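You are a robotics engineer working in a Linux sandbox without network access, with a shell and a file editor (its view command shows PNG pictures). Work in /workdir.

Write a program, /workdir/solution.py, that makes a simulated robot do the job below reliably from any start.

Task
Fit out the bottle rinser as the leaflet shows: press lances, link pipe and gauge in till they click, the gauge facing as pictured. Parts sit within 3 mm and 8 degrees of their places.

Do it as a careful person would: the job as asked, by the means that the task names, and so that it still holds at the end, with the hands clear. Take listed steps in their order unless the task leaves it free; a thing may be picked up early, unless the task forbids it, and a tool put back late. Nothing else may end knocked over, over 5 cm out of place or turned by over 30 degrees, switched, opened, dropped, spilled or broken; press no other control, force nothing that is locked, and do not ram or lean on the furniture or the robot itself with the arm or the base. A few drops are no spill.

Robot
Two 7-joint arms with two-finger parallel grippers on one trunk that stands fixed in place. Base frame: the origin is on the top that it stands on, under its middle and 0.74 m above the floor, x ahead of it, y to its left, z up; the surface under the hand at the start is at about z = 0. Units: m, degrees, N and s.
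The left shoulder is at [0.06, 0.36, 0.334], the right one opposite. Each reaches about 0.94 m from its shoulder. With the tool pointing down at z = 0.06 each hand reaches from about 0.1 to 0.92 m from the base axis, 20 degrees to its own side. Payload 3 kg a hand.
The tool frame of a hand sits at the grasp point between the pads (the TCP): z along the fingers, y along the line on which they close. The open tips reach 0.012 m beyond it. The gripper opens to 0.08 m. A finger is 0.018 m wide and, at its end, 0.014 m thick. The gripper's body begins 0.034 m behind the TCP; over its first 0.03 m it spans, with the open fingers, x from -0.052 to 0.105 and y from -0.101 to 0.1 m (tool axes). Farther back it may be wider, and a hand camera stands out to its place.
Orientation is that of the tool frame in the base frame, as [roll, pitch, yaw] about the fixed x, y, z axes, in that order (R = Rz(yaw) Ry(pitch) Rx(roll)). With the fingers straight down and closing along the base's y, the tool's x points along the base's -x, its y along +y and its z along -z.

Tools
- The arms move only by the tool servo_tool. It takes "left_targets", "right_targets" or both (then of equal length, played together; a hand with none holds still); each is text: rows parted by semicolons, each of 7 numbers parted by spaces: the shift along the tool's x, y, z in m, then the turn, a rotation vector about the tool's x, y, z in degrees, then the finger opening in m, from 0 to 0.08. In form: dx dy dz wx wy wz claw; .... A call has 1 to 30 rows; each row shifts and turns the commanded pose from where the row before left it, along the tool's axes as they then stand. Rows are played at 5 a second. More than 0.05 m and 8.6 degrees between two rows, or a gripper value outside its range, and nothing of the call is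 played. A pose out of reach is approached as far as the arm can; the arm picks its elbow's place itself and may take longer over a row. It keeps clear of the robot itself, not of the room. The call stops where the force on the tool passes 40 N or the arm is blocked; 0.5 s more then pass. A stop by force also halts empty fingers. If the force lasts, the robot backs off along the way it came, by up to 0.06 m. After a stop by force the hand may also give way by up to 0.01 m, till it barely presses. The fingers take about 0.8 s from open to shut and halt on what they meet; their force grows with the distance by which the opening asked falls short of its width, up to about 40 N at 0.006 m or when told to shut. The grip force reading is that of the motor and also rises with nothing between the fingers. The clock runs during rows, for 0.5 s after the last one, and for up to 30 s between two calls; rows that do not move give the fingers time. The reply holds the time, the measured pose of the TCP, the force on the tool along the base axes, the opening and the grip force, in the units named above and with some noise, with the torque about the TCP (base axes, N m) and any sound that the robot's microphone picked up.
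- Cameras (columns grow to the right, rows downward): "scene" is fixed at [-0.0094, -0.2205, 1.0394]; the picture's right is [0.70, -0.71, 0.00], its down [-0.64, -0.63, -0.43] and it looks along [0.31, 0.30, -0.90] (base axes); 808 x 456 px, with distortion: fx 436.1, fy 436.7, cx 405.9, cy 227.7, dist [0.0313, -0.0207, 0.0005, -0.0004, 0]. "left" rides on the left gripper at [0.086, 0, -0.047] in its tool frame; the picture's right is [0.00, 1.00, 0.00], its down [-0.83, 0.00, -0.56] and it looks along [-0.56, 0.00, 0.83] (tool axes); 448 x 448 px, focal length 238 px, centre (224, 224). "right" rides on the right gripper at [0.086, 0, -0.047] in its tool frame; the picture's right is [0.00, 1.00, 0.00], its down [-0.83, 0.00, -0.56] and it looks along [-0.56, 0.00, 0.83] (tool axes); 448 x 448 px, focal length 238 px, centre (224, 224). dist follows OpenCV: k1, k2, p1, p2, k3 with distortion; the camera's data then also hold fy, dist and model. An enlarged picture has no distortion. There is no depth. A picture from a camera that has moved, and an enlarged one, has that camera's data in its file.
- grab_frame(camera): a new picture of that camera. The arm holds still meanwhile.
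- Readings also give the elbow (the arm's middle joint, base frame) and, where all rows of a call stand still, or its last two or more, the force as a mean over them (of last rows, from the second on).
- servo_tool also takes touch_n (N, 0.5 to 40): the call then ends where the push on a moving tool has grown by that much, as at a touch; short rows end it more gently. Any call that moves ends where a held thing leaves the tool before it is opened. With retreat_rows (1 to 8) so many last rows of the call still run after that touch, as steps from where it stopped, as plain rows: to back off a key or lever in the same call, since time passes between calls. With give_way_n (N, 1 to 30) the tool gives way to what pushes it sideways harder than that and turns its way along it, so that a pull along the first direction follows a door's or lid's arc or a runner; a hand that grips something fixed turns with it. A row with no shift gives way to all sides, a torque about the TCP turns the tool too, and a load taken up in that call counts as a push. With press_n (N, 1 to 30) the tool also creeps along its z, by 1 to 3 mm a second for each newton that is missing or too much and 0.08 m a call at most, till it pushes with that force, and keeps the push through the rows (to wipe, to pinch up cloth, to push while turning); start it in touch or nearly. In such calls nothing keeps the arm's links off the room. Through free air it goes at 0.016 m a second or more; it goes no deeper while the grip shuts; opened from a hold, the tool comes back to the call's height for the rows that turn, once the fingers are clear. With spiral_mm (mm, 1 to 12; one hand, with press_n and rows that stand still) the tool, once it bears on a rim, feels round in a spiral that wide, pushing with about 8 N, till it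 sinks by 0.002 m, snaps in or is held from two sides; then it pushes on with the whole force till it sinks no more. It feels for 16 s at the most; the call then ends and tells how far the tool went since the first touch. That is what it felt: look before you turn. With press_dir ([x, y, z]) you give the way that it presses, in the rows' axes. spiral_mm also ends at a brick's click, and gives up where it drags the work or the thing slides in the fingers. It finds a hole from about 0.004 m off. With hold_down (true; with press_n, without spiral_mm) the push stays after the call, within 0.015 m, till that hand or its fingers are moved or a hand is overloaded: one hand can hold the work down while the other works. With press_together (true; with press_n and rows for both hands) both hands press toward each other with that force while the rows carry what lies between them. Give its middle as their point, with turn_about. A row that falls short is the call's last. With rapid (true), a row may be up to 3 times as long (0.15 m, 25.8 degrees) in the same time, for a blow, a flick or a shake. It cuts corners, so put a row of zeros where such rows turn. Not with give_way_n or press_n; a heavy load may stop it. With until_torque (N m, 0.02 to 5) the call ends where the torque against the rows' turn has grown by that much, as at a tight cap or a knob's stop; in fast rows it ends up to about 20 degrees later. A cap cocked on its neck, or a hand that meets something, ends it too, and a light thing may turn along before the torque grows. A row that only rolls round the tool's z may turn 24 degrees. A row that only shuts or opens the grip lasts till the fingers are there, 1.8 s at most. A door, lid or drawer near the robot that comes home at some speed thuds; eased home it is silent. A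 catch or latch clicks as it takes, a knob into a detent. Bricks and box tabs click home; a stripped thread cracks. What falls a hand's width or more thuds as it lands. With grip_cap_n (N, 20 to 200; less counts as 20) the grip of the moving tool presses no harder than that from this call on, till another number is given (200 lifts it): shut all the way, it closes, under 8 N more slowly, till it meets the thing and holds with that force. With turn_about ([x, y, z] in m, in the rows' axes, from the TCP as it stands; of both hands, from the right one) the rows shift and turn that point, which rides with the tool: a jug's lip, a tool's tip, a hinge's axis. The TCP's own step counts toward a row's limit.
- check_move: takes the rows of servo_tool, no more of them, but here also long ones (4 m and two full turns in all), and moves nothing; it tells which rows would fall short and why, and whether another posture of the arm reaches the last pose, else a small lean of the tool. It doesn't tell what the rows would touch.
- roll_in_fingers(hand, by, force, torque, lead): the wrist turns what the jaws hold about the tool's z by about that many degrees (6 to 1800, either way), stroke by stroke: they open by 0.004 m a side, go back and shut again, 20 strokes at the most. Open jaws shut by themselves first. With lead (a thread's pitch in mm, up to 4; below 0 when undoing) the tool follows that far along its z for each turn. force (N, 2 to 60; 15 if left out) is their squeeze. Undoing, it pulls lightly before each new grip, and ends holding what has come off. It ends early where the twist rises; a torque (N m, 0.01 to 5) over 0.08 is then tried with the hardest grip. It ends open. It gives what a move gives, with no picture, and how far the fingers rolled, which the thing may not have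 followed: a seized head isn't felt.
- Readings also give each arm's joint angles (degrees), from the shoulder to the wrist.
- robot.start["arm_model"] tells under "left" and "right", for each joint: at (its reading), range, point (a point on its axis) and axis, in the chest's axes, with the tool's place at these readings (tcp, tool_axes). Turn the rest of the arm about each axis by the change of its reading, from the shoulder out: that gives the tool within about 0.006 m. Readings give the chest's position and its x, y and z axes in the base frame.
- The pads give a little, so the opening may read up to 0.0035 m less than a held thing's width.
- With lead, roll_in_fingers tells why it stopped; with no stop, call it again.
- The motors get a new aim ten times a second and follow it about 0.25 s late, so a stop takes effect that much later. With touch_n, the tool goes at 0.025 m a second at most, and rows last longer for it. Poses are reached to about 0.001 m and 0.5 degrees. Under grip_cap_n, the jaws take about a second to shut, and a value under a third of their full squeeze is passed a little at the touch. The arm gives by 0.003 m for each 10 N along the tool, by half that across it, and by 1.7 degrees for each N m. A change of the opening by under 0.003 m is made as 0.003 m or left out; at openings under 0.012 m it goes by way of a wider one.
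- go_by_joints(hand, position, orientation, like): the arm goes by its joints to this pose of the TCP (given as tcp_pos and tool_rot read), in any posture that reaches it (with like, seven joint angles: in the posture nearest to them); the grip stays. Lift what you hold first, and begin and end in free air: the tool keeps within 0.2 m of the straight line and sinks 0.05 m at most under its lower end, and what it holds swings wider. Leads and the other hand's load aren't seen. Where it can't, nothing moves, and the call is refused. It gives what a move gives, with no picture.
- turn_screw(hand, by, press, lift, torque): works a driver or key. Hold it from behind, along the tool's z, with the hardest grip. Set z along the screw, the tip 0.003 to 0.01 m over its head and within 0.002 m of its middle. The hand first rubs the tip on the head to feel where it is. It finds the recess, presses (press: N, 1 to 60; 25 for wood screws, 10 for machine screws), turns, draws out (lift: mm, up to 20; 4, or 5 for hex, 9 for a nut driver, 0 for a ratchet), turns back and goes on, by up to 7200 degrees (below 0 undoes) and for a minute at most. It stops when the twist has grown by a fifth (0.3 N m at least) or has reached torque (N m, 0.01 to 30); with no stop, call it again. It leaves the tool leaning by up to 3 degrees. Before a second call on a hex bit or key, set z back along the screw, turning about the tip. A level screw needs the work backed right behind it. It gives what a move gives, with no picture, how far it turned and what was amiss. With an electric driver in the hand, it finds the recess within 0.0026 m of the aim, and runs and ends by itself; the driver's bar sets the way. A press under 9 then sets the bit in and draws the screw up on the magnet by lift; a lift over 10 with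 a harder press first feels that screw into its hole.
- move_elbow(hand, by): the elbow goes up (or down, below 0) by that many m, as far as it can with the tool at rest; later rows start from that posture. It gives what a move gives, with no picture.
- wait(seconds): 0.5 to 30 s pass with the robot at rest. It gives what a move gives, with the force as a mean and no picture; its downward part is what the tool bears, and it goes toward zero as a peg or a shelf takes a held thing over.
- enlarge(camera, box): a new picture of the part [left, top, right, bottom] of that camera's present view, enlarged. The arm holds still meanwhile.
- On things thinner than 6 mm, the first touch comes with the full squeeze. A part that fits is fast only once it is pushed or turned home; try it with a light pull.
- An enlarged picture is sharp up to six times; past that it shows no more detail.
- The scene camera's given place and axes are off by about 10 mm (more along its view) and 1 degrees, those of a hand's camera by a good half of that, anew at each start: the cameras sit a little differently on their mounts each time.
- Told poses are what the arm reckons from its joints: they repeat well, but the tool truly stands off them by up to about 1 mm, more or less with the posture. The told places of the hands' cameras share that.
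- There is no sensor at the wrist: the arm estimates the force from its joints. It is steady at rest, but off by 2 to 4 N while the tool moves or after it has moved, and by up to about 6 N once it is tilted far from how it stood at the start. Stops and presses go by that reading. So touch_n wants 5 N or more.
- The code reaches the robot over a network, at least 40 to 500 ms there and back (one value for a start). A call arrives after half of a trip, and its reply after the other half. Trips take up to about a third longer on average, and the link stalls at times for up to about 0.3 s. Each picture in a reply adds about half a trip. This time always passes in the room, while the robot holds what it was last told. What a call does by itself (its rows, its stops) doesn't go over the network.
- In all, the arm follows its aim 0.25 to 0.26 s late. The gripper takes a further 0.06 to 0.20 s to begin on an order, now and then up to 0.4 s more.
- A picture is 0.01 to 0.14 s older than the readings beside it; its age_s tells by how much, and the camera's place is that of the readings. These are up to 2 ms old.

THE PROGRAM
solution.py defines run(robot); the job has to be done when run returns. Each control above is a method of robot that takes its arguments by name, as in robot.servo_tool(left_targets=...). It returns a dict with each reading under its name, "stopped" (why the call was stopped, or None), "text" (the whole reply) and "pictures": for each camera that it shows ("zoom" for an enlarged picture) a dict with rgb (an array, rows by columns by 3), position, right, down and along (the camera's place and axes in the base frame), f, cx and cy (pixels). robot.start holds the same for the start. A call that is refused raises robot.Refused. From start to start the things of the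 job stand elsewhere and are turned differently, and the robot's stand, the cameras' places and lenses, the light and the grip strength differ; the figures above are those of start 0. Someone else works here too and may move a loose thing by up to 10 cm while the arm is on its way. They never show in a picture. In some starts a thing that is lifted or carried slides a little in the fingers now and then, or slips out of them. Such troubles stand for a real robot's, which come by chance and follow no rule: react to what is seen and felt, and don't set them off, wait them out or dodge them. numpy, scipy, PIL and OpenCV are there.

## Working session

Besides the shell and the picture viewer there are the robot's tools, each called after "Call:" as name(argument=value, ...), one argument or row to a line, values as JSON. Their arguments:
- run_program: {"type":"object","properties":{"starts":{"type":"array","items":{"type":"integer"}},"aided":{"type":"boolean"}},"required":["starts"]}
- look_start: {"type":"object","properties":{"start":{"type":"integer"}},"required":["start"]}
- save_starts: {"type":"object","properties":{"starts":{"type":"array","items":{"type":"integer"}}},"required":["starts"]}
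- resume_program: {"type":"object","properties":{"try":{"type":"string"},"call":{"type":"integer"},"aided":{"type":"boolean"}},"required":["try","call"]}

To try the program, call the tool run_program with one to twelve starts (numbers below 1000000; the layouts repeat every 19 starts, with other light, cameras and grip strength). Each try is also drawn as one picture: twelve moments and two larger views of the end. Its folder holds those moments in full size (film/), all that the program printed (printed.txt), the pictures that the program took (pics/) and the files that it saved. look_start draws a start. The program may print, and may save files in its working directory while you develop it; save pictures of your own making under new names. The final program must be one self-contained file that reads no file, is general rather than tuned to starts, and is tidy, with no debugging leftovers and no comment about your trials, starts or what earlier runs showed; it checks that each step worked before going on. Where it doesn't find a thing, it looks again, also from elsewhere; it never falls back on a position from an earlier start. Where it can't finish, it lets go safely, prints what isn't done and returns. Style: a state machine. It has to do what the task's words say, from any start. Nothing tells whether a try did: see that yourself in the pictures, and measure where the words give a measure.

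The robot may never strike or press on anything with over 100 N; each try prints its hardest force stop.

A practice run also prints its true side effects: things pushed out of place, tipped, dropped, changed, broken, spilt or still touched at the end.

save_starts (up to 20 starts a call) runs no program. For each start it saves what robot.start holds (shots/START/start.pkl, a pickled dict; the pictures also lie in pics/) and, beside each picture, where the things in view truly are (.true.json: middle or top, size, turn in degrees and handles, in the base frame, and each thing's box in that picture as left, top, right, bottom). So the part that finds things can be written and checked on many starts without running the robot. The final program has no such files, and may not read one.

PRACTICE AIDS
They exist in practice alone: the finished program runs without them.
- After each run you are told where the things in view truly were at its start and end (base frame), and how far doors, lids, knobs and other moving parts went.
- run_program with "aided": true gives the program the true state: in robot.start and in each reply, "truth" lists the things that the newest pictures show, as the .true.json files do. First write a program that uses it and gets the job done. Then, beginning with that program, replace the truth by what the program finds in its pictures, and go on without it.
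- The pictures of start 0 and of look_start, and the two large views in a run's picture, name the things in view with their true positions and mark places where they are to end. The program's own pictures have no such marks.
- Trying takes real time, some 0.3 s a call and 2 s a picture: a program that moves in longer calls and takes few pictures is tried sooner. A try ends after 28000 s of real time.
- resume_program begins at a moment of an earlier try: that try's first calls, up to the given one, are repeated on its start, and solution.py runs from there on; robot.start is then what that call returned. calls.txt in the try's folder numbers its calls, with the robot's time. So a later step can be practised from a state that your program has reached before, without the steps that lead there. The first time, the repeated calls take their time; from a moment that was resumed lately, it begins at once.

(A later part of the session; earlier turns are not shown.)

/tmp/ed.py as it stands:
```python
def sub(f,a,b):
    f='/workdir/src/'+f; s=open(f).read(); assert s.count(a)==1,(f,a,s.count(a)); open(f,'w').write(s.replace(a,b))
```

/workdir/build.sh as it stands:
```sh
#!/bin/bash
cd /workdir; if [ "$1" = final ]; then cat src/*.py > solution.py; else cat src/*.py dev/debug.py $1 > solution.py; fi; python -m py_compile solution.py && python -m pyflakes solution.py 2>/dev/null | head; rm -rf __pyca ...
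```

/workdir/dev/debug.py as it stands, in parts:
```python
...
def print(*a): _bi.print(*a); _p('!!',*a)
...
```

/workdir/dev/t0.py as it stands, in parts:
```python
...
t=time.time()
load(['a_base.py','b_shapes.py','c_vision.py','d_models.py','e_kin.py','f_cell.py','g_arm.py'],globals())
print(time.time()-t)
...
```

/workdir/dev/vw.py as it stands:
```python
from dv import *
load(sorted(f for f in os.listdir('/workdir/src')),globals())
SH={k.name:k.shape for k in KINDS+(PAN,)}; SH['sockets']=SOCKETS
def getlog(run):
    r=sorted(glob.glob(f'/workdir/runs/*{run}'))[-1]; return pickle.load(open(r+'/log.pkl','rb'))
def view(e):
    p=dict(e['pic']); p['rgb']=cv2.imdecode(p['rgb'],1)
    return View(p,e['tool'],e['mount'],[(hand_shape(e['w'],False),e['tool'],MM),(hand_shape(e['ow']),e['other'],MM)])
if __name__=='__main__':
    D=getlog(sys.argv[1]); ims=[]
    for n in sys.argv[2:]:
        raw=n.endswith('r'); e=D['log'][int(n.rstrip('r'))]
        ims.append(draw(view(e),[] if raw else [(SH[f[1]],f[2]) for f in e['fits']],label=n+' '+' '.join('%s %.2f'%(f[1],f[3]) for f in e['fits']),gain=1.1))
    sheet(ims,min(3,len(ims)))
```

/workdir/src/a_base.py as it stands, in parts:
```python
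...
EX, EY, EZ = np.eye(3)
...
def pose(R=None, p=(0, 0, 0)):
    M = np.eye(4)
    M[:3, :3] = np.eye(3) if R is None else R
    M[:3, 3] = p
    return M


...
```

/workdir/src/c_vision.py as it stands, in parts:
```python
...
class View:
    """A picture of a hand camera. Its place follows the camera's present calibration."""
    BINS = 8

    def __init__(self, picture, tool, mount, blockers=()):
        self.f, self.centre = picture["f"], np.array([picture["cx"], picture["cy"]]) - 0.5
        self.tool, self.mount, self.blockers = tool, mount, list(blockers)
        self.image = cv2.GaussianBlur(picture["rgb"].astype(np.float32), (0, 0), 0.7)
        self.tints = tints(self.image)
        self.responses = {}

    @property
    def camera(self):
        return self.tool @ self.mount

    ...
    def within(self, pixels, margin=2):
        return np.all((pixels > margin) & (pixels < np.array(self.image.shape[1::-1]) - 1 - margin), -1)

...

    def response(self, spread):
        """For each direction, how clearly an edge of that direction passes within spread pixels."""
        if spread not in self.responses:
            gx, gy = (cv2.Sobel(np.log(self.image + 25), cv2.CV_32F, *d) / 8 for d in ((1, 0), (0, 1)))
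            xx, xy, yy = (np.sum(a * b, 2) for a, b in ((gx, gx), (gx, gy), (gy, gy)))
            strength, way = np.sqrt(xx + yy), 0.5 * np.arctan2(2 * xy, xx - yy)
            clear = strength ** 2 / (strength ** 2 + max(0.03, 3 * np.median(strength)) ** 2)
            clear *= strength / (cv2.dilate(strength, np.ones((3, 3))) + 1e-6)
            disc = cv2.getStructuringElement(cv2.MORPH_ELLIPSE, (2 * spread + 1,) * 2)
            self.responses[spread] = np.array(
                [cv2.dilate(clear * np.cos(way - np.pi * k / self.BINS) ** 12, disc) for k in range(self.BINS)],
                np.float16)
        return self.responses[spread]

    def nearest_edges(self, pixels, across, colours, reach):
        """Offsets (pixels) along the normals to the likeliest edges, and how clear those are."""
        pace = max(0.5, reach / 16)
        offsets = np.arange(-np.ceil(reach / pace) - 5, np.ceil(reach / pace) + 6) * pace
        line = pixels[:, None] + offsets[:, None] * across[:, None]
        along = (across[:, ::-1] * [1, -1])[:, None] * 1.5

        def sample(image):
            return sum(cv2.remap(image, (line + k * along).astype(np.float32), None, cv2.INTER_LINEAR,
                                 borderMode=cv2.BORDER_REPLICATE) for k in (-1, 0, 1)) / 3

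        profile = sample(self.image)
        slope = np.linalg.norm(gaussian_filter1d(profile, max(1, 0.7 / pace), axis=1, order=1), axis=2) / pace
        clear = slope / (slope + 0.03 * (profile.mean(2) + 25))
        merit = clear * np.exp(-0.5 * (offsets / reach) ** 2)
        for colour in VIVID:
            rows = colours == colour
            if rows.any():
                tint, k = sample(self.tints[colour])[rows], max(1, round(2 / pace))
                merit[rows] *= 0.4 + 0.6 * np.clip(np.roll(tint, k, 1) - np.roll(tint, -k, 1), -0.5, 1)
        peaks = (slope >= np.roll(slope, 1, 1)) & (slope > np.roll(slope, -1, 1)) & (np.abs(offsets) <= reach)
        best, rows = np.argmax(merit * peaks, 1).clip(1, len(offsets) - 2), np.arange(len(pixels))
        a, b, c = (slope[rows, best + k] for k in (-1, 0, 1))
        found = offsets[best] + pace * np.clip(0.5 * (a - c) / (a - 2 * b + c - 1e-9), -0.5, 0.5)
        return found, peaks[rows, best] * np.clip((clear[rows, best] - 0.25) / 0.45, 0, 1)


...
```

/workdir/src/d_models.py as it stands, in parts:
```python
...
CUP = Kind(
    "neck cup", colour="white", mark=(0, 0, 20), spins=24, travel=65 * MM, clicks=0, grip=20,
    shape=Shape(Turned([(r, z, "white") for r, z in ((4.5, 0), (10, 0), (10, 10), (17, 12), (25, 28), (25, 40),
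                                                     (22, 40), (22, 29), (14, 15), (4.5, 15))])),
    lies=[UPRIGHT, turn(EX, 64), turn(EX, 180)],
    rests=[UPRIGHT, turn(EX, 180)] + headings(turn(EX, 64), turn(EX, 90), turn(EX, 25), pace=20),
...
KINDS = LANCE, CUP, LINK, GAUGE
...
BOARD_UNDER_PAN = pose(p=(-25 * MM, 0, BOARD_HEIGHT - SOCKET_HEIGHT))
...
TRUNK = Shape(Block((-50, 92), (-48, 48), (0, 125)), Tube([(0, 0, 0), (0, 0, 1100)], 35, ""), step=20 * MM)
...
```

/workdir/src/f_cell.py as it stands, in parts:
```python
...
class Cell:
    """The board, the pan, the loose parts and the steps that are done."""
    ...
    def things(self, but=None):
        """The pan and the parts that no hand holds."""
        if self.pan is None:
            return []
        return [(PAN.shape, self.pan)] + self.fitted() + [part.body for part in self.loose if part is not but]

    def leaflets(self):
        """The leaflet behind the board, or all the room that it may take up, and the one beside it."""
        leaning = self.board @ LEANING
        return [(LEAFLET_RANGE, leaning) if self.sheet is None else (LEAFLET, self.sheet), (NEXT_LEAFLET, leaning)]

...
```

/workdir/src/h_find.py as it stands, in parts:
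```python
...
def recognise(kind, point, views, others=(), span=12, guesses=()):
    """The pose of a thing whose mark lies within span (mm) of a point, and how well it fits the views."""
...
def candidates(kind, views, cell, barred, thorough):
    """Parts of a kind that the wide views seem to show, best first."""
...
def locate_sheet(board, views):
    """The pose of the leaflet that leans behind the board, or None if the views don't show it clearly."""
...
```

Call:
run_program(
  starts=[27,28,29,31,33,34,35,36,37,38,39,40],
)

```text
start 27: the program ran to its end; ended at 555 s after 313 calls; force stops 0; side effects: none; picture: runs/024_start27/film.png
truly, at the start (base frame, m): neck cup middle [0.436, -0.12, 0.03], turned -90.0 degrees; neck cup middle [0.414, -0.211, 0.03], turned -16.0 degrees; neck cup middle [0.246, -0.205, 0.03], turned -62.0 degrees; spray lance middle [0.426, 0.225, 0.059], turned -90.0 degrees; spray lance middle [0.356, 0.28, 0.059], turned -90.0 degrees; spray lance middle [0.286, 0.225, 0.059], turned -90.0 degrees; link pipe middle [0.238, 0.1, 0.019], turned -59.0 degrees; rinser gauge middle [0.25, -0.099, 0.021], turned -37.0 degrees; rinser leaflet middle [0.622, 0.083, 0.133], turned -91.0 degrees; rinser pan middle [0.381, 0.055, 0.032], turned -90.0 degrees; teal work board middle [0.351, 0.05, 0.013], turned -90.0 degrees
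truly, at the end (base frame, m): neck cup middle [0.408, 0.05, 0.09], turned -74.0 degrees; neck cup middle [0.407, -0.027, 0.09], turned 14.0 degrees; neck cup middle [0.408, 0.129, 0.09], turned -16.0 degrees; spray lance middle [0.407, -0.027, 0.085], turned -129.0 degrees; spray lance middle [0.408, 0.129, 0.085], turned -99.0 degrees; spray lance middle [0.407, 0.051, 0.085], turned -120.0 degrees; link pipe middle [0.345, 0.05, 0.064], turned -90.0 degrees; rinser gauge middle [0.346, 0.129, 0.074], turned -90.0 degrees
The rinser is fitted out.

start 28: the program ran to its end; ended at 569 s after 303 calls; force stops 0; side effects: none; picture: runs/024_start28/film.png
truly, at the start (base frame, m): neck cup middle [0.469, -0.135, 0.03], turned 18.0 degrees; neck cup middle [0.368, -0.205, 0.03], turned 165.0 degrees; neck cup middle [0.28, -0.12, 0.03], turned -90.0 degrees; spray lance middle [0.426, 0.225, 0.059], turned -90.0 degrees; spray lance middle [0.356, 0.28, 0.059], turned -90.0 degrees; spray lance middle [0.286, 0.225, 0.059], turned -90.0 degrees; link pipe middle [0.248, -0.214, 0.017], turned 107.0 degrees; rinser gauge middle [0.241, 0.201, 0.021], turned -131.0 degrees; rinser leaflet middle [0.631, 0.059, 0.133], turned -91.0 degrees; rinser pan middle [0.381, 0.055, 0.032], turned -90.0 degrees; teal work board middle [0.351, 0.05, 0.013], turned -90.0 degrees
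truly, at the end (base frame, m): neck cup middle [0.408, -0.028, 0.09], turned 29.0 degrees; neck cup middle [0.407, 0.128, 0.09], turned -160.0 degrees; neck cup middle [0.407, 0.051, 0.09], turned -69.0 degrees; spray lance middle [0.407, -0.028, 0.085], turned -133.0 degrees; spray lance middle [0.407, 0.128, 0.085], turned -107.0 degrees; spray lance middle [0.407, 0.05, 0.085], turned -119.0 degrees; link pipe middle [0.345, 0.05, 0.064], turned -90.0 degrees; rinser gauge middle [0.345, 0.128, 0.074], turned -90.0 degrees
The rinser is fitted out.

start 29: the simulator could not run this start; take another

start 31: the program ran to its end; ended at 579 s after 314 calls; force stops 0; side effects: none; picture: runs/024_start31/film.png
truly, at the start (base frame, m): neck cup middle [0.436, -0.17, 0.03], turned -90.0 degrees; neck cup middle [0.449, -0.244, 0.03], turned 143.0 degrees; neck cup middle [0.276, -0.249, 0.03], turned 179.0 degrees; spray lance middle [0.426, 0.175, 0.059], turned -90.0 degrees; spray lance middle [0.356, 0.23, 0.059], turned -90.0 degrees; spray lance middle [0.286, 0.175, 0.059], turned -90.0 degrees; link pipe middle [0.249, 0.113, 0.019], turned 163.0 degrees; rinser gauge middle [0.217, 0.012, 0.021], turned -166.0 degrees; rinser leaflet middle [0.633, 0.002, 0.133], turned -90.0 degrees; rinser pan middle [0.381, 0.006, 0.032], turned -90.0 degrees
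truly, at the end (base frame, m): neck cup middle [0.407, 0.0, 0.09], turned -92.0 degrees; neck cup middle [0.407, -0.078, 0.09], turned 142.0 degrees; neck cup middle [0.407, 0.079, 0.09], turned -151.0 degrees; spray lance middle [0.407, -0.077, 0.085], turned -115.0 degrees; spray lance middle [0.407, 0.079, 0.085], turned -108.0 degrees; spray lance middle [0.407, 0.001, 0.085], turned -122.0 degrees; link pipe middle [0.345, 0.0, 0.064], turned -91.0 degrees; rinser gauge middle [0.345, 0.079, 0.074], turned -90.0 degrees
The rinser is fitted out.

start 33: the simulator could not run this start; take another

start 34: the simulator could not run this start; take another

start 35: the simulator could not run this start; take another

start 36: the program ran to its end; ended at 652 s after 333 calls; force stops 0; side effects: none; picture: runs/024_start36/film.png
truly, at the start (base frame, m): neck cup middle [0.436, -0.17, 0.03], turned -90.0 degrees; neck cup middle [0.454, -0.259, 0.03], turned 31.0 degrees; neck cup middle [0.235, -0.159, 0.03], turned -177.0 degrees; spray lance middle [0.426, 0.175, 0.059], turned -90.0 degrees; spray lance middle [0.356, 0.23, 0.059], turned -90.0 degrees; spray lance middle [0.286, 0.175, 0.059], turned -90.0 degrees; link pipe middle [0.281, -0.039, 0.019], turned 74.0 degrees; rinser gauge middle [0.224, 0.202, 0.021], turned -122.0 degrees; rinser leaflet middle [0.628, -0.014, 0.133], turned -91.0 degrees; rinser pan middle [0.381, 0.006, 0.032], turned -90.0 degrees; teal work board middle [0.351, 0.0, 0.013], turned -90.0 degrees
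truly, at the end (base frame, m): neck cup middle [0.407, 0.0, 0.09], turned -69.0 degrees; neck cup middle [0.407, -0.077, 0.09], turned 61.0 degrees; neck cup middle [0.407, 0.078, 0.09], turned -133.0 degrees; spray lance middle [0.407, -0.078, 0.085], turned -116.0 degrees; spray lance middle [0.407, 0.078, 0.085], turned -105.0 degrees; spray lance middle [0.407, 0.0, 0.085], turned -120.0 degrees; link pipe middle [0.345, 0.0, 0.064], turned -90.0 degrees; rinser gauge middle [0.345, 0.078, 0.074], turned -91.0 degrees
pick_up: the right arm stopped in row 4 (right hand): the held thing left the tool; the commanded pose is now the measured one
The rinser is fitted out.

start 37: the program did not end by itself; ended at 93 s after 68 calls; force stops 0; side effects: none; picture: runs/024_start37/film.png
truly, at the start (base frame, m): neck cup middle [0.328, -0.174, 0.03], turned -39.0 degrees; neck cup middle [0.304, -0.278, 0.03], turned 28.0 degrees; neck cup middle [0.23, -0.17, 0.03], turned -90.0 degrees; spray lance middle [0.376, 0.175, 0.059], turned -90.0 degrees; spray lance middle [0.306, 0.23, 0.059], turned -90.0 degrees; spray lance middle [0.236, 0.175, 0.059], turned -90.0 degrees; link pipe middle [0.158, 0.011, 0.018], turned -89.0 degrees; rinser gauge middle [0.225, -0.235, 0.021], turned 42.0 degrees; rinser leaflet middle [0.572, -0.027, 0.133], turned -92.0 degrees; rinser pan middle [0.331, 0.005, 0.032], turned -90.0 degrees; teal work board middle [0.301, 0.0, 0.013], turned -90.0 degrees
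truly, at the end (base frame, m): neck cup middle [0.328, -0.174, 0.03], turned -39.0 degrees; neck cup middle [0.304, -0.278, 0.03], turned 28.0 degrees; neck cup middle [0.23, -0.17, 0.03], turned -90.0 degrees; spray lance middle [0.376, 0.175, 0.059], turned -90.0 degrees; spray lance middle [0.306, 0.23, 0.059], turned -90.0 degrees; spray lance middle [0.236, 0.175, 0.059], turned -90.0 degrees; link pipe middle [0.158, 0.011, 0.018], turned -89.0 degrees; rinser gauge middle [0.225, -0.235, 0.021], turned 42.0 degrees; rinser pan middle [0.331, 0.005, 0.032], turned -90.0 degrees; teal work board middle [0.301, 0.0, 0.013], turned -90.0 degrees; rinser leaflet middle [0.572, -0.027, 0.133], turned -92.0 degrees

start 38: the program ran to its end; ended at 655 s after 342 calls; force stops 0; side effects: none; picture: runs/024_start38/film.png
truly, at the start (base frame, m): neck cup middle [0.3, -0.185, 0.03], turned 23.0 degrees; neck cup middle [0.337, -0.271, 0.03], turned 125.0 degrees; neck cup middle [0.164, -0.087, 0.03], turned -149.0 degrees; spray lance middle [0.376, 0.175, 0.059], turned -90.0 degrees; spray lance middle [0.306, 0.23, 0.059], turned -90.0 degrees; spray lance middle [0.236, 0.175, 0.059], turned -90.0 degrees; link pipe middle [0.156, 0.016, 0.017], turned -96.0 degrees; rinser gauge middle [0.212, 0.109, 0.021], turned 132.0 degrees; rinser leaflet middle [0.571, 0.013, 0.133], turned -92.0 degrees; rinser pan middle [0.331, 0.006, 0.032], turned -90.0 degrees; teal work board middle [0.301, 0.0, 0.013], turned -90.0 degrees
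truly, at the end (base frame, m): neck cup middle [0.357, 0.001, 0.09], turned 58.0 degrees; neck cup middle [0.357, 0.079, 0.09], turned 163.0 degrees; neck cup middle [0.357, -0.077, 0.09], turned -127.0 degrees; spray lance middle [0.357, 0.001, 0.085], turned -93.0 degrees; spray lance middle [0.357, 0.079, 0.085], turned -106.0 degrees; spray lance middle [0.357, -0.077, 0.085], turned -136.0 degrees; link pipe middle [0.295, 0.0, 0.064], turned -90.0 degrees; rinser gauge middle [0.295, 0.079, 0.074], turned -90.0 degrees
pick_up: the left arm stopped in row 4 (left hand): the held thing left the tool; the commanded pose is now the measured one
The rinser is fitted out.

start 39: the simulator could not run this start; take another

start 40: the simulator could not run this start; take another
```

```bash
cd /workdir; df -h /workdir /tmp | cat; free -m; du -sh runs /tmp/bash_jobs* 2>/dev/null; ls -d runs/024*; ls -la runs/024_start37; tail -5 runs/024_start37/printed.txt; tail -4 runs/024_start37/trace.txt | cut -c1-200; tail -3 runs/024_start37/calls.txt; ps aux --sort=-rss | head -5 | cut -c1-200
```

```text
Filesystem      Size  Used Avail Use% Mounted on
/dev/vda        252G  4.9G   77G   7% /
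/dev/vda        252G  4.9G   77G   7% /
               total        used        free      shared  buff/cache   available
Mem:            3984         357        3286          13         569        3627
Swap:              0           0           0
3.5G	runs
20K	/tmp/bash_jobs.1000
runs/024_start27
runs/024_start28
runs/024_start29
runs/024_start31
runs/024_start33
runs/024_start34
runs/024_start35
runs/024_start36
runs/024_start37
runs/024_start38
runs/024_start39
runs/024_start40
total 1528
drwxr-xr-x  4 agent agent    4096 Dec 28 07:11 .
drwxr-xr-x 84 agent agent    4096 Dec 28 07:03 ..
-rw-r--r--  1 agent agent    1326 Jan  1  1970 calls.txt
drwxr-xr-x  2 agent agent    4096 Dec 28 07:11 film
-rw-r--r--  1 agent agent 1437254 Jan  1  1970 film.png
drwxr-xr-x  2 agent agent    4096 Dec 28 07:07 pics
-rw-r--r--  1 agent agent       0 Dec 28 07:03 printed.txt
-rw-r--r--  1 agent agent  101349 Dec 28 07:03 solution.py
-rw-r--r--  1 agent agent    2328 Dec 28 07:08 trace.txt
     recognise neck cup v[17, 26] 0.96 [ 327.27 -174.37   30.03] 
     recognise neck cup v[18, 27] 0.95 [ 229.32 -170.23   30.11] 
     recognise neck cup v[19, 28] 0.95 [ 303.11 -278.67   29.65] 
     recognise neck cup v[20, 29] 0.51 [ 233.14 -243.89   11.41] 
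66 92.7 s enlarge
67 92.9 s enlarge
68 93.1 s enlarge
USER       PID %CPU %MEM    VSZ   RSS TTY      STAT START   TIME COMMAND
root         1  0.4  0.3  66252 13952 ?        S<Ll Dec27   2:04 /process_api --firecracker-init --addr 0.0.0.0:2024 --max-ws-buffer-size 32768 --block-local-connections --log-vsock-port 5002 --contro
agent    28670  0.0  0.1   7112  4236 ?        R    07:34   0:00 ps aux --sort=-rss
agent    28672  0.0  0.0   7696  3432 ?        S    07:34   0:00 cut -c1-200
```

```bash
cd /workdir; cat > /tmp/e6.py <<'EOF'
from ed import sub
sub('c_vision.py','''    """A picture of a hand camera. Its place follows the camera's present calibration."""
''','''    """A picture of a hand camera. Its place follows the camera's present calibration.

    What is worked out from the pixels takes much room, so it is kept for the last few views only."""
''')
sub('c_vision.py','''        self.tool, self.mount, self.blockers = tool, mount, list(blockers)
        self.image = cv2.GaussianBlur(picture["rgb"].astype(np.float32), (0, 0), 0.7)
        self.tints = tints(self.image)
        self.responses = {}
''','''        self.rgb, self.tool, self.mount, self.blockers = picture["rgb"], tool, mount, list(blockers)

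    @property
    @functools.lru_cache(2)
    def image(self):
        return cv2.GaussianBlur(self.rgb.astype(np.float32), (0, 0), 0.7)

    @property
    @functools.lru_cache(2)
    def tints(self):
        return tints(self.image)
''')
sub('c_vision.py','np.array(self.image.shape[1::-1])','np.array(self.rgb.shape[1::-1])')
s=open('/workdir/src/c_vision.py').read(); a=s.index('    def response('); b=s.index('    def nearest_edges')
sub('c_vision.py',s[a:b],'''    @functools.lru_cache(8)
    def response(self, spread):
        """For each direction, how clearly an edge of that direction passes within spread pixels."""
        gx, gy = (cv2.Sobel(np.log(self.image + 25), cv2.CV_32F, *d) / 8 for d in ((1, 0), (0, 1)))
        xx, xy, yy = (np.sum(a * b, 2) for a, b in ((gx, gx), (gx, gy), (gy, gy)))
        strength, way = np.sqrt(xx + yy), 0.5 * np.arctan2(2 * xy, xx - yy)
        clear = strength ** 2 / (strength ** 2 + max(0.03, 3 * np.median(strength)) ** 2)
        clear *= strength / (cv2.dilate(strength, np.ones((3, 3))) + 1e-6)
        disc = cv2.getStructuringElement(cv2.MORPH_ELLIPSE, (2 * spread + 1,) * 2)
        ways = np.pi * np.arange(self.BINS, dtype=np.float32) / self.BINS
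        return np.array([cv2.dilate(clear * np.cos(way - w) ** 12, disc) for w in ways], np.float16)

''')
EOF
cp -r src /tmp/src_before; PYTHONPATH=/tmp python /tmp/e6.py; cd dev; cat > m1.py <<'EOF'
import resource
from vw import *
mb=lambda:resource.getrusage(0).ru_maxrss//1024
print('base',mb())
D=getlog('024_start27'); L=D['log']; print('log',mb())
E=[n for n,e in enumerate(L) if e['pic']['f']<260][1:3]; V=[view(L[n]) for n in E]
cell=Cell(); cell.pan=D['pan']; cell.board=cell.pan@BOARD_UNDER_PAN; t=time.time(); cell.sheet=locate_sheet(cell.board,V); print('sheet',mb(),time.time()-t)
barred=cell.things()+[(TRUNK,pose())]+[(s,M@pose(p=0.06*EY)) for s,M in cell.leaflets()]
parts=[p for k in KINDS for p in candidates(k,V,cell,barred,False)]; print('cand',len(parts),mb(),time.time()-t)
n=len(parts); C=[[view(L[E[1]+1+j*n+i]) for i in range(n)] for j in(0,1)]
print([round(recognise(p.kind,p.mark,pair,cell.things(),6,[p.pose])[1],2) for p,pair in zip(parts,zip(*C))],mb(),time.time()-t)
if hasattr(View.response,'cache_info'): print(View.response.cache_info(),View.tints.fget.cache_info())
cell.done={0,1,2,3,4}; t=time.time(); candidates(CUP,V,cell,barred,True); print('thorough',mb(),time.time()-t)
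if hasattr(View.response,'cache_info'): print(View.response.cache_info(),View.tints.fget.cache_info())
EOF
export OMP_NUM_THREADS=1; python m1.py | sed 's/np.float[0-9]*//g'; cd ..; mv src /tmp/src_after; cp -r /tmp/src_before src; cd dev; python m1.py | sed 's/np.float[0-9]*//g'; cd ..; rm -r src; mv /tmp/src_after src
```

```text
base 110
log 120
sheet 159 0.6822514533996582
cand 9 173 27.150585889816284
[(0.87), (0.84), (0.87), (0.96), (0.96), (0.93), (0.52), (0.89), (0.88)] 203 50.83919978141785
CacheInfo(hits=4821, misses=48, maxsize=8, currsize=8) CacheInfo(hits=19263, misses=20, maxsize=2, currsize=2)
thorough 203 23.0841805934906
CacheInfo(hits=7258, misses=52, maxsize=8, currsize=8) CacheInfo(hits=24143, misses=22, maxsize=2, currsize=2)
base 111
log 121
sheet 162 0.609485387802124
cand 9 170 25.383053302764893
[(0.87), (0.84), (0.87), (0.96), (0.96), (0.93), (0.52), (0.89), (0.88)] 456 47.068854331970215
thorough 456 21.855013370513916
```

```bash
cd /workdir; ./build.sh
```

```text
(no output)
```

Call:
run_program(
  starts=[48,52,53,54,56,58,59,60,61,64],
)

```text
start 48: the program ran to its end; ended at 458 s after 300 calls; force stops 0; side effects: none; picture: runs/025_start48/film.png
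truly, at the start (base frame, m): neck cup middle [0.436, -0.17, 0.03], turned -90.0 degrees; neck cup middle [0.34, -0.313, 0.02], turned -175.0 degrees; neck cup middle [0.233, -0.213, 0.03], turned -6.0 degrees; spray lance middle [0.426, 0.175, 0.059], turned -90.0 degrees; spray lance middle [0.356, 0.23, 0.059], turned -90.0 degrees; spray lance middle [0.286, 0.175, 0.059], turned -90.0 degrees; link pipe middle [0.266, -0.087, 0.019], turned 35.0 degrees; rinser gauge middle [0.275, 0.056, 0.021], turned -10.0 degrees; rinser leaflet middle [0.618, 0.009, 0.133], turned -94.0 degrees; rinser pan middle [0.381, 0.006, 0.032], turned -90.0 degrees
truly, at the end (base frame, m): neck cup middle [0.408, -0.078, 0.09], turned -74.0 degrees; neck cup middle [0.408, 0.079, 0.09], turned -147.0 degrees; neck cup middle [0.408, 0.0, 0.09], turned 25.0 degrees; spray lance middle [0.407, -0.078, 0.085], turned -119.0 degrees; spray lance middle [0.407, 0.078, 0.085], turned -108.0 degrees; spray lance middle [0.407, 0.0, 0.085], turned -120.0 degrees; link pipe middle [0.345, 0.0, 0.064], turned -90.0 degrees; rinser gauge middle [0.345, 0.078, 0.074], turned -90.0 degrees
The rinser is fitted out.

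start 52: the program ran to its end; ended at 538 s after 348 calls; force stops 0; side effects: none; picture: runs/025_start52/film.png
truly, at the start (base frame, m): neck cup middle [0.436, -0.17, 0.03], turned -90.0 degrees; neck cup middle [0.356, -0.302, 0.02], turned 180.0 degrees; neck cup middle [0.252, -0.236, 0.03], turned 32.0 degrees; spray lance middle [0.426, 0.175, 0.059], turned -90.0 degrees; spray lance middle [0.356, 0.23, 0.059], turned -90.0 degrees; spray lance middle [0.286, 0.175, 0.059], turned -90.0 degrees; link pipe middle [0.246, 0.019, 0.019], turned -167.0 degrees; rinser gauge middle [0.243, 0.115, 0.021], turned -100.0 degrees; rinser leaflet middle [0.616, -0.041, 0.133], turned -87.0 degrees; rinser pan middle [0.381, 0.006, 0.032], turned -90.0 degrees; teal work board middle [0.351, 0.0, 0.013], turned -90.0 degrees
truly, at the end (base frame, m): neck cup middle [0.408, -0.075, 0.09], turned -82.0 degrees; neck cup middle [0.407, 0.081, 0.09], turned -149.0 degrees; neck cup middle [0.407, 0.003, 0.09], turned 59.0 degrees; spray lance middle [0.407, -0.075, 0.085], turned -119.0 degrees; spray lance middle [0.407, 0.081, 0.085], turned -107.0 degrees; spray lance middle [0.407, 0.003, 0.085], turned -120.0 degrees; link pipe middle [0.345, 0.002, 0.064], turned -90.0 degrees; rinser gauge middle [0.345, 0.081, 0.074], turned -90.0 degrees
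pick_up: the right arm stopped in row 4 (right hand): the held thing left the tool; the commanded pose is now the measured one
The rinser is fitted out.

start 53: the program ran to its end; ended at 538 s after 344 calls; force stops 0; side effects: none; picture: runs/025_start53/film.png
truly, at the start (base frame, m): neck cup middle [0.429, -0.195, 0.03], turned 20.0 degrees; neck cup middle [0.358, -0.32, 0.018], turned -29.0 degrees; neck cup middle [0.234, -0.122, 0.03], turned -107.0 degrees; spray lance middle [0.426, 0.175, 0.059], turned -90.0 degrees; spray lance middle [0.356, 0.23, 0.059], turned -90.0 degrees; spray lance middle [0.286, 0.175, 0.059], turned -90.0 degrees; link pipe middle [0.229, -0.214, 0.019], turned 97.0 degrees; rinser gauge middle [0.308, 0.243, 0.021], turned -127.0 degrees; rinser leaflet middle [0.613, -0.012, 0.133], turned -88.0 degrees; rinser pan middle [0.381, 0.005, 0.032], turned -90.0 degrees; teal work board middle [0.351, 0.0, 0.013], turned -90.0 degrees
truly, at the end (base frame, m): neck cup middle [0.407, -0.078, 0.09], turned 30.0 degrees; neck cup middle [0.407, 0.077, 0.09], turned 30.0 degrees; neck cup middle [0.408, 0.0, 0.09], turned -78.0 degrees; spray lance middle [0.407, -0.078, 0.085], turned -119.0 degrees; spray lance middle [0.407, 0.078, 0.085], turned -106.0 degrees; spray lance middle [0.407, 0.0, 0.085], turned -121.0 degrees; link pipe middle [0.345, -0.001, 0.064], turned -90.0 degrees; rinser gauge middle [0.345, 0.078, 0.074], turned -90.0 degrees
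pick_up: the right arm stopped in row 4 (right hand): the held thing left the tool; the commanded pose is now the measured one
The rinser is fitted out.

start 54: the program ran to its end; ended at 556 s after 346 calls; force stops 0; side effects: none; picture: runs/025_start54/film.png
truly, at the start (base frame, m): neck cup middle [0.47, -0.206, 0.03], turned 148.0 degrees; neck cup middle [0.408, -0.29, 0.02], turned 157.0 degrees; neck cup middle [0.223, -0.224, 0.03], turned -14.0 degrees; spray lance middle [0.426, 0.175, 0.059], turned -90.0 degrees; spray lance middle [0.356, 0.23, 0.059], turned -90.0 degrees; spray lance middle [0.286, 0.175, 0.059], turned -90.0 degrees; link pipe middle [0.241, -0.034, 0.019], turned -25.0 degrees; rinser gauge middle [0.278, 0.114, 0.021], turned 154.0 degrees; rinser leaflet middle [0.625, -0.019, 0.133], turned -92.0 degrees; rinser pan middle [0.381, 0.006, 0.032], turned -90.0 degrees; teal work board middle [0.351, 0.0, 0.013], turned -90.0 degrees
truly, at the end (base frame, m): neck cup middle [0.407, -0.078, 0.09], turned 164.0 degrees; neck cup middle [0.407, 0.0, 0.09], turned -165.0 degrees; neck cup middle [0.407, 0.077, 0.09], turned -96.0 degrees; spray lance middle [0.407, -0.078, 0.085], turned -120.0 degrees; spray lance middle [0.407, 0.078, 0.085], turned -108.0 degrees; spray lance middle [0.407, 0.0, 0.085], turned -121.0 degrees; link pipe middle [0.345, 0.0, 0.064], turned -90.0 degrees; rinser gauge middle [0.345, 0.078, 0.074], turned -90.0 degrees
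carry: the left arm stopped in row 4 (left hand): the held thing left the tool; the commanded pose is now the measured one
The rinser is fitted out.

start 56: the program ran to its end; ended at 582 s after 322 calls; force stops 0; side effects: none; picture: runs/025_start56/film.png
truly, at the start (base frame, m): neck cup middle [0.328, -0.174, 0.03], turned -39.0 degrees; neck cup middle [0.304, -0.278, 0.03], turned 28.0 degrees; neck cup middle [0.23, -0.17, 0.03], turned -90.0 degrees; spray lance middle [0.376, 0.175, 0.059], turned -90.0 degrees; spray lance middle [0.306, 0.23, 0.059], turned -90.0 degrees; spray lance middle [0.236, 0.175, 0.059], turned -90.0 degrees; link pipe middle [0.158, 0.011, 0.018], turned -89.0 degrees; rinser gauge middle [0.225, -0.235, 0.021], turned 42.0 degrees; rinser leaflet middle [0.572, -0.027, 0.133], turned -92.0 degrees; rinser pan middle [0.331, 0.005, 0.032], turned -90.0 degrees; teal work board middle [0.301, 0.0, 0.013], turned -90.0 degrees
truly, at the end (base frame, m): neck cup middle [0.357, -0.078, 0.09], turned -23.0 degrees; neck cup middle [0.357, 0.078, 0.09], turned 68.0 degrees; neck cup middle [0.357, -0.001, 0.09], turned -60.0 degrees; spray lance middle [0.357, -0.078, 0.085], turned -133.0 degrees; spray lance middle [0.357, 0.078, 0.085], turned -109.0 degrees; spray lance middle [0.357, 0.0, 0.085], turned -120.0 degrees; link pipe middle [0.295, 0.0, 0.064], turned 90.0 degrees; rinser gauge middle [0.295, 0.078, 0.074], turned -90.0 degrees
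pick_up: the left arm fell short of its goal
The rinser is fitted out.

start 58: the program ran to its end; ended at 520 s after 306 calls; force stops 0; side effects: none; picture: runs/025_start58/film.png
truly, at the start (base frame, m): neck cup middle [0.386, -0.22, 0.03], turned -90.0 degrees; neck cup middle [0.308, -0.28, 0.03], turned -90.0 degrees; neck cup middle [0.223, -0.313, 0.03], turned 61.0 degrees; spray lance middle [0.376, 0.125, 0.059], turned -90.0 degrees; spray lance middle [0.306, 0.18, 0.059], turned -90.0 degrees; spray lance middle [0.236, 0.125, 0.059], turned -90.0 degrees; link pipe middle [0.19, -0.129, 0.019], turned -158.0 degrees; rinser gauge middle [0.199, -0.23, 0.021], turned -27.0 degrees; rinser leaflet middle [0.567, -0.036, 0.133], turned -88.0 degrees; rinser pan middle [0.331, -0.044, 0.032], turned -90.0 degrees; teal work board middle [0.301, -0.05, 0.013], turned -90.0 degrees
truly, at the end (base frame, m): neck cup middle [0.357, -0.129, 0.09], turned -108.0 degrees; neck cup middle [0.356, -0.051, 0.09], turned -64.0 degrees; neck cup middle [0.356, 0.028, 0.09], turned 122.0 degrees; spray lance middle [0.357, -0.128, 0.085], turned -120.0 degrees; spray lance middle [0.357, 0.028, 0.085], turned -106.0 degrees; spray lance middle [0.357, -0.05, 0.085], turned -121.0 degrees; link pipe middle [0.295, -0.051, 0.064], turned -90.0 degrees; rinser gauge middle [0.295, 0.028, 0.074], turned -90.0 degrees
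The rinser is fitted out.

start 59: the program ran to its end; ended at 550 s after 332 calls; force stops 0; side effects: none; picture: runs/025_start59/film.png
truly, at the start (base frame, m): neck cup middle [0.436, -0.27, 0.03], turned -90.0 degrees; neck cup middle [0.335, -0.365, 0.03], turned -4.0 degrees; neck cup middle [0.24, -0.255, 0.03], turned 101.0 degrees; spray lance middle [0.426, 0.075, 0.059], turned -90.0 degrees; spray lance middle [0.356, 0.13, 0.059], turned -90.0 degrees; spray lance middle [0.286, 0.075, 0.059], turned -90.0 degrees; link pipe middle [0.275, -0.129, 0.019], turned 78.0 degrees; rinser gauge middle [0.468, 0.159, 0.021], turned 75.0 degrees; rinser leaflet middle [0.618, -0.118, 0.133], turned -92.0 degrees; rinser pan middle [0.381, -0.094, 0.032], turned -90.0 degrees; teal work board middle [0.351, -0.1, 0.013], turned -90.0 degrees
truly, at the end (base frame, m): neck cup middle [0.407, -0.178, 0.09], turned -73.0 degrees; neck cup middle [0.408, -0.023, 0.09], turned 28.0 degrees; neck cup middle [0.408, -0.1, 0.09], turned 131.0 degrees; spray lance middle [0.407, -0.178, 0.085], turned -104.0 degrees; spray lance middle [0.407, -0.1, 0.085], turned -135.0 degrees; spray lance middle [0.407, -0.022, 0.085], turned -105.0 degrees; link pipe middle [0.345, -0.101, 0.064], turned -90.0 degrees; rinser gauge middle [0.345, -0.022, 0.074], turned -90.0 degrees
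The rinser is fitted out.

start 60: the program ran to its end; ended at 472 s after 314 calls; force stops 0; side effects: none; picture: runs/025_start60/film.png
truly, at the start (base frame, m): neck cup middle [0.386, -0.205, 0.03], turned -58.0 degrees; neck cup middle [0.474, -0.24, 0.03], turned -166.0 degrees; neck cup middle [0.265, 0.046, 0.03], turned -12.0 degrees; spray lance middle [0.426, 0.175, 0.059], turned -90.0 degrees; spray lance middle [0.356, 0.23, 0.059], turned -90.0 degrees; spray lance middle [0.286, 0.175, 0.059], turned -90.0 degrees; link pipe middle [0.291, -0.281, 0.018], turned 0.0 degrees; rinser gauge middle [0.248, 0.145, 0.021], turned -78.0 degrees; rinser leaflet middle [0.625, 0.023, 0.133], turned -91.0 degrees; rinser pan middle [0.381, 0.006, 0.032], turned -90.0 degrees
truly, at the end (base frame, m): neck cup middle [0.408, 0.078, 0.09], turned -14.0 degrees; neck cup middle [0.407, -0.078, 0.09], turned -135.0 degrees; neck cup middle [0.407, 0.0, 0.09], turned -38.0 degrees; spray lance middle [0.407, -0.078, 0.085], turned -118.0 degrees; spray lance middle [0.407, 0.078, 0.085], turned -107.0 degrees; spray lance middle [0.407, 0.0, 0.085], turned -121.0 degrees; link pipe middle [0.345, 0.0, 0.064], turned -90.0 degrees; rinser gauge middle [0.345, 0.078, 0.074], turned -90.0 degrees
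The rinser is fitted out.

start 61: the program ran to its end; ended at 492 s after 275 calls; force stops 0; side effects: none; picture: runs/025_start61/film.png
truly, at the start (base frame, m): neck cup middle [0.436, -0.22, 0.03], turned -90.0 degrees; neck cup middle [0.412, -0.353, 0.02], turned -47.0 degrees; neck cup middle [0.239, -0.319, 0.03], turned 9.0 degrees; spray lance middle [0.426, 0.125, 0.059], turned -90.0 degrees; spray lance middle [0.356, 0.18, 0.059], turned -90.0 degrees; spray lance middle [0.286, 0.125, 0.059], turned -90.0 degrees; link pipe middle [0.251, -0.105, 0.038], turned -90.0 degrees; rinser gauge middle [0.212, -0.08, 0.021], turned 174.0 degrees; rinser leaflet middle [0.62, -0.134, 0.133], turned -91.0 degrees; rinser pan middle [0.381, -0.044, 0.032], turned -90.0 degrees; teal work board middle [0.351, -0.05, 0.013], turned -90.0 degrees
truly, at the end (base frame, m): neck cup middle [0.407, -0.128, 0.09], turned -77.0 degrees; neck cup middle [0.407, -0.05, 0.09], turned 1.0 degrees; neck cup middle [0.407, 0.029, 0.09], turned 59.0 degrees; spray lance middle [0.407, -0.128, 0.085], turned -118.0 degrees; spray lance middle [0.407, 0.028, 0.085], turned -106.0 degrees; spray lance middle [0.407, -0.05, 0.085], turned -121.0 degrees; link pipe middle [0.345, -0.05, 0.064], turned -91.0 degrees; rinser gauge middle [0.345, 0.028, 0.074], turned -90.0 degrees
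The rinser is fitted out.

start 64: the program ran to its end; ended at 564 s after 362 calls; force stops 0; side effects: none; picture: runs/025_start64/film.png
truly, at the start (base frame, m): neck cup middle [0.371, -0.095, 0.03], turned -159.0 degrees; neck cup middle [0.281, -0.21, 0.02], turned 173.0 degrees; neck cup middle [0.178, -0.057, 0.03], turned 83.0 degrees; spray lance middle [0.376, 0.275, 0.059], turned -90.0 degrees; spray lance middle [0.306, 0.33, 0.059], turned -90.0 degrees; spray lance middle [0.236, 0.275, 0.059], turned -90.0 degrees; link pipe middle [0.247, 0.351, 0.019], turned 40.0 degrees; rinser gauge middle [0.188, 0.286, 0.021], turned -17.0 degrees; rinser leaflet middle [0.567, 0.101, 0.133], turned -94.0 degrees; rinser pan middle [0.331, 0.105, 0.032], turned -90.0 degrees; teal work board middle [0.301, 0.1, 0.013], turned -90.0 degrees
truly, at the end (base frame, m): neck cup middle [0.357, 0.022, 0.09], turned -150.0 degrees; neck cup middle [0.356, 0.179, 0.09], turned -159.0 degrees; neck cup middle [0.356, 0.1, 0.09], turned 129.0 degrees; spray lance middle [0.356, 0.023, 0.085], turned -103.0 degrees; spray lance middle [0.357, 0.101, 0.085], turned -111.0 degrees; spray lance middle [0.357, 0.179, 0.085], turned -122.0 degrees; link pipe middle [0.295, 0.1, 0.064], turned -90.0 degrees; rinser gauge middle [0.295, 0.179, 0.074], turned -90.0 degrees
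The rinser is fitted out.
```

```bash
cd /workdir; python dev/sm.py 025 | cut -c1-120; grep -E "refit sockets|>> (INSERT|PRESS)|call.*(press_n|touch_n)" runs/025_start52/trace.txt | sed -n 1,200p | grep -E -A12 "INSERT step [67]" | cut -c1-175; grep -B8 -A12 "fell short" runs/025_start56/trace.txt | cut -c1-170
```

```text
025_start48 end clock 458.3 calls 300 cpu 10 | snaps 0:30 1:22 2:30 6:22 7:22 | low insp/la=0.71
025_start52 end clock 537.7 calls 348 cpu 11 | snaps 0:22 1:22 2:30 6:22 7:22 | low insp/la=0.68
      PICK_UP3 pick_up: the right arm stopped in row 4 (right hand): the held thing left the tool; the commanded pose is
      SEARCH step 3 right
      INSERT5 spiral
      INSERT6 spiral
025_start53 end clock 538.2 calls 344 cpu 11 | snaps 0:22 1:30 2:22 6:14 7:30 | low 
      PICK_UP5 pick_up: the right arm stopped in row 4 (right hand): the held thing left the tool; the commanded pose is
      SEARCH step 5 right
025_start54 end clock 555.5 calls 346 cpu 12 | snaps 0:22 1:22 2:22 6:7 7:22 | low insp/la=0.67
      CARRY5 thud
      CARRY5 carry: the left arm stopped in row 4 (left hand): the held thing left the tool; the commanded pose is now t
      SEARCH step 5 left
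025_start56 end clock 581.8 calls 322 cpu 10 | snaps 0:22 1:22 2:30 6:14 7:22 | low insp/la=0.71 insp/ga=0.71
      PICK_UP7 pick_up: the left arm fell short of its goal @255
      SEARCH step 7 left
025_start58 end clock 519.5 calls 306 cpu 98 | snaps 0:22 1:7 2:22 6:7 7:30 | low 
025_start59 end clock 549.5 calls 332 cpu 11 | snaps 0:22 1:22 2:22 6:22 7:30 | low 
      SET_DOWN step 6 left
025_start60 end clock 472.1 calls 314 cpu 96 | snaps 0:22 1:22 2:30 6:30 7:30 | low insp/la=0.68
025_start61 end clock 491.8 calls 275 cpu 90 | snaps 0:22 1:7 2:22 6:22 7:22 | low 
025_start64 end clock 563.8 calls 362 cpu 11 | snaps 0:22 1:30 2:22 6:22 7:22 | low 
      SET_DOWN step 7 right
>> INSERT step 6 right clock 454.1 call 291
     call 292 right {'touch_n': 7} tcp [343.4   3.3  99.7] F [-3.6 -0.7 -0.2] w 12.3 stopped in row 6 (right hand): the force on the tool changed by as much as was asked; the 
     call 293 right {'press_n': 14, 'press_dir': [0.01, -0.45, 0.89]} tcp [344.3   3.   98.9] F [-2.5 -6.2 12.8] w 12.3  
     call 294 right {'press_n': 12, 'press_dir': [0.0, -0.45, 0.89], 'spiral_mm': 5} tcp [344.4   2.4  85.2] F [-1.9  1.4  1. ] w 12.3 stopped in row 3 (right hand): it sank a
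>> PRESS step 6 right clock 462.1 call 294
     call 295 right {'press_n': 22, 'press_dir': [0.01, -0.45, 0.89]} tcp [344.6   2.2  83.8] F [-4.  -5.9 21.6] w 12.3  snap
     refit sockets v[76] 0.83 moved [ 0.75 -0.34 -0.28] [ 0.01  0.1  -0.02] 
     call 305 right {'touch_n': 8} tcp [263.4 111.3  27.3] F [-0.4 -0.8 -0.9] w 24.5  
     call 321 left {'touch_n': 8} tcp [420.8 -78.3 225.4] F [ 3.6 -1.6 -0.5] w 30.8  
     refit sockets v[83] 0.80 moved [0.14 0.   0.03] [-0.07 -0.14  0.07] 
>> INSERT step 7 left clock 519.7 call 337
     call 338 left {'touch_n': 7} tcp [344.7  80.2 107.7] F [0.7 1.2 1. ] w 21.3 stopped in row 9 (left hand): the force on the tool changed by as much as was asked; the comma
>> PRESS step 7 left clock 522.0 call 338
     call 339 left {'press_n': 22, 'press_dir': [0.01, 0.0, 1.0]} tcp [344.9  80.  106.7] F [-1.5  7.4 20.5] w 21.3  snap
     refit sockets v[84] 0.79 moved [0.02 0.11 0.11] [-0.05 -0.17  0.11] 
     refit sockets v[85] 0.78 moved [ 0.38  0.07 -0.17] [-0.03  0.02  0.  ] 
     refit sockets v[69] 0.84 moved [-0.2   0.22  0.2 ] [-0.01 -0.01  0.09] 
     refit link pipe v[69] 0.77 moved [ 0.42  1.94 -1.85] [1.77 1.93 0.17] 
>> CHOOSE step 6 right clock 446.8 call 245
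>> APPROACH step 7 right clock 446.8 call 245
   pick left gauge 436 w 0.016 at [ 213.06 -220.     25.37] lean 2
>> PICK_UP step 7 left clock 461.2 call 251
     refit gauge v[70] 0.93 moved [-0.35 -0.68 -1.35] [ 0.75 -1.75  0.31] 
     call 255 left {'touch_n': 8} tcp [ 212.8 -220.3   74.6] F [0.9 0.5 1.3] w 24.8  
!! pick_up: the left arm fell short of its goal
>> RECOVER step 7 left clock 468.7 call 257
>> CHOOSE step 7 left clock 481.9 call 265
>> SEARCH step 7 left clock 481.9 call 265
>> APPROACH step 7 left clock 488.7 call 271
   pick left gauge 752 w 0.048 at [ 234.53 -243.66   26.8 ] lean 20
>> PICK_UP step 7 left clock 500.0 call 275
     refit gauge v[73] 0.89 moved [-0.14 -0.74  0.37] [ 0.09 -0.03  0.37] 
     call 279 left {'touch_n': 8} tcp [ 234.7 -244.8   26.3] F [-0.5  1.6  0.3] w 55.6  
     call 282 left {'grip_cap_n': 200} tcp [ 234.6 -243.7   26.7] F [-0.5  2.3 -0.1] w 47.0  
>> CARRY step 7 left clock 513.8 call 283
     locate_in_hand gauge v[74] 0.92 moved [ 0.05  0.19 -0.18] [-0.2   0.09  0.21] 
>> PRESENT step 7 left clock 513.8 call 284
```

```bash
cd /workdir; grep -A16 -E "ALIGN step [3456]" runs/025_start52/trace.txt | grep -vE "CHOOSE|APPROACH|RELEASE|pick|PICK" | cut -c1-150 | sed 's/stopped in row/st/' | head -64
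```

```text
>> ALIGN step 3 right clock 270.7 call 186
     locate_in_hand neck cup v[54] 0.78 moved [0.02 0.05 0.01] [-0.05  0.03 -0.  ] 
     refit sockets v[55] 0.80 moved [ 0.27  0.11 -0.05] [-0.04  0.09  0.02] 
>> INSERT step 3 right clock 273.5 call 190
     call 191 right {'touch_n': 7} tcp [408.3 -78.4 107.4] F [-1.  -0.8  0.1] w 49.0 st 20 (right hand): the force on the tool changed by 
>> VERIFY step 3 right clock 280.6 call 193
     refit sockets v[56] 0.75 moved [ 0.45  0.   -0.12] [-0.09  0.03 -0.04] 
     refit neck cup v[56] 0.83 moved [ 0.13 -0.36  0.77] [-0.06  0.35  0.  ] 
     refit neck cup v[57] 0.96 moved [ 0.95  0.19 -0.44] [ 0.1   0.12 -0.  ] 
     call 204 left {'touch_n': 8} tcp [ 253.1 -235.9   47.3] F [ 1.7 -0.5  1. ] w 65.8  
     call 207 left {'grip_cap_n': 20} tcp [ 253.3 -235.7   48.2] F [ 1.8 -0.5  0.1] w 47.9  
>> CARRY step 4 left clock 305.7 call 208
--
>> ALIGN step 4 left clock 309.1 call 212
     locate_in_hand neck cup v[59] 0.88 moved [-0.04  0.08  2.8 ] [-0.07  0.1  -0.  ] 
     refit sockets v[60] 0.81 moved [ 0.16  0.73 -0.02] [-0.11  0.02 -0.01] 
>> INSERT step 4 left clock 312.1 call 216
     call 217 left {'touch_n': 7} tcp [407.9   0.3 111.1] F [ 1.3 -0.2  2.1] w 47.9 st 20 (left hand): the force on the tool changed by as
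>> VERIFY step 4 left clock 319.1 call 219
     refit sockets v[61] 0.81 moved [0.03 0.55 0.11] [-0.09  0.05 -0.14] 
     refit neck cup v[61] 0.88 moved [-0.07  0.83  0.79] [ 0.23  0.16 -0.  ] 
     refit neck cup v[62] 0.94 moved [0.73 0.56 0.19] [ 0.01  0.1  -0.  ] 
     call 227 left {'touch_n': 8} tcp [ 356.  -302.3   38.8] F [ 1.  -0.8  0.8] w 66.1  
     call 228 left {'grip_cap_n': 20} tcp [ 356.  -302.3   38.8] F [ 1.  -0.8  1. ] w 48.6  
>> CARRY step 5 left clock 335.9 call 229
--
>> ALIGN step 5 left clock 340.5 call 233
     locate_in_hand neck cup v[64] 0.90 moved [-0.14 -0.05  4.73] [ 0.12 -0.03 -0.02] 
     refit sockets v[65] 0.82 moved [-0.57  0.57  0.19] [-0.05  0.    0.  ] 
>> INSERT step 5 left clock 344.5 call 237
     call 238 left {'touch_n': 7} tcp [407.7  77.8 118. ] F [1.4 0.3 1.2] w 47.6 st 19 (left hand): the force on the tool changed by as mu
     call 239 left {'press_n': 14, 'press_dir': [0.01, 0.0, 1.0]} tcp [408.5  77.6 117.9] F [-1.4  0.8 13.4] w 47.6  
     call 240 left {'press_n': 12, 'press_dir': [0.01, 0.0, 1.0], 'spiral_mm': 5} tcp [407.5  81.4 116.9] F [ -5.  -11.    8.1] w 47.6  
      clock: 369.2
left_tcp_pos: [0.4075, 0.0814, 0.1169]
left_tool_rot: [179.8, 0.8, 136.0]
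left_wrist_force: [-5.0, -11.0, 8.1]
left_mean force: [1.41, -0.66, 7.61]
left_wrist_torque: [-0.31, 0.33, -0.07]
left_gripper_width: 0.0476
left_grasp_force: 20.0
left_joint angles: [22.1, 7.3, 15.8, 148.5, -5.1,
--
>> ALIGN step 6 right clock 449.5 call 287
     locate_in_hand link pipe v[74] 0.72 moved [-0.66 -0.62  1.36] [1.06 0.14 0.61] 
     refit sockets v[75] 0.75 moved [ 0.77 -0.33 -0.22] [-0.09 -0.09  0.04] 
>> INSERT step 6 right clock 454.1 call 291
     call 292 right {'touch_n': 7} tcp [343.4   3.3  99.7] F [-3.6 -0.7 -0.2] w 12.3 st 6 (right hand): the force on the tool changed by a
     call 293 right {'press_n': 14, 'press_dir': [0.01, -0.45, 0.89]} tcp [344.3   3.   98.9] F [-2.5 -6.2 12.8] w 12.3  
     call 294 right {'press_n': 12, 'press_dir': [0.0, -0.45, 0.89], 'spiral_mm': 5} tcp [344.4   2.4  85.2] F [-1.9  1.4  1. ] w 12.3 st 
      clock: 462.1
left_tcp_pos: [0.3291, 0.3486, 0.6203]
left_tool_rot: [179.9, 0.1, -179.8]
left_wrist_force: [2.8, 1.0, 0.1]
left_mean force: [2.8, 0.95, 0.21]
left_wrist_torque: [-0.17, 0.17, -0.02]
left_gripper_width: 0.0248
left_grasp_force: 0.0
left_joint angles: [1.0, -42.8, 0.8, 113.4, 0.4, 109.3
>> PRESS step 6 right clock 462.1 call 294
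```

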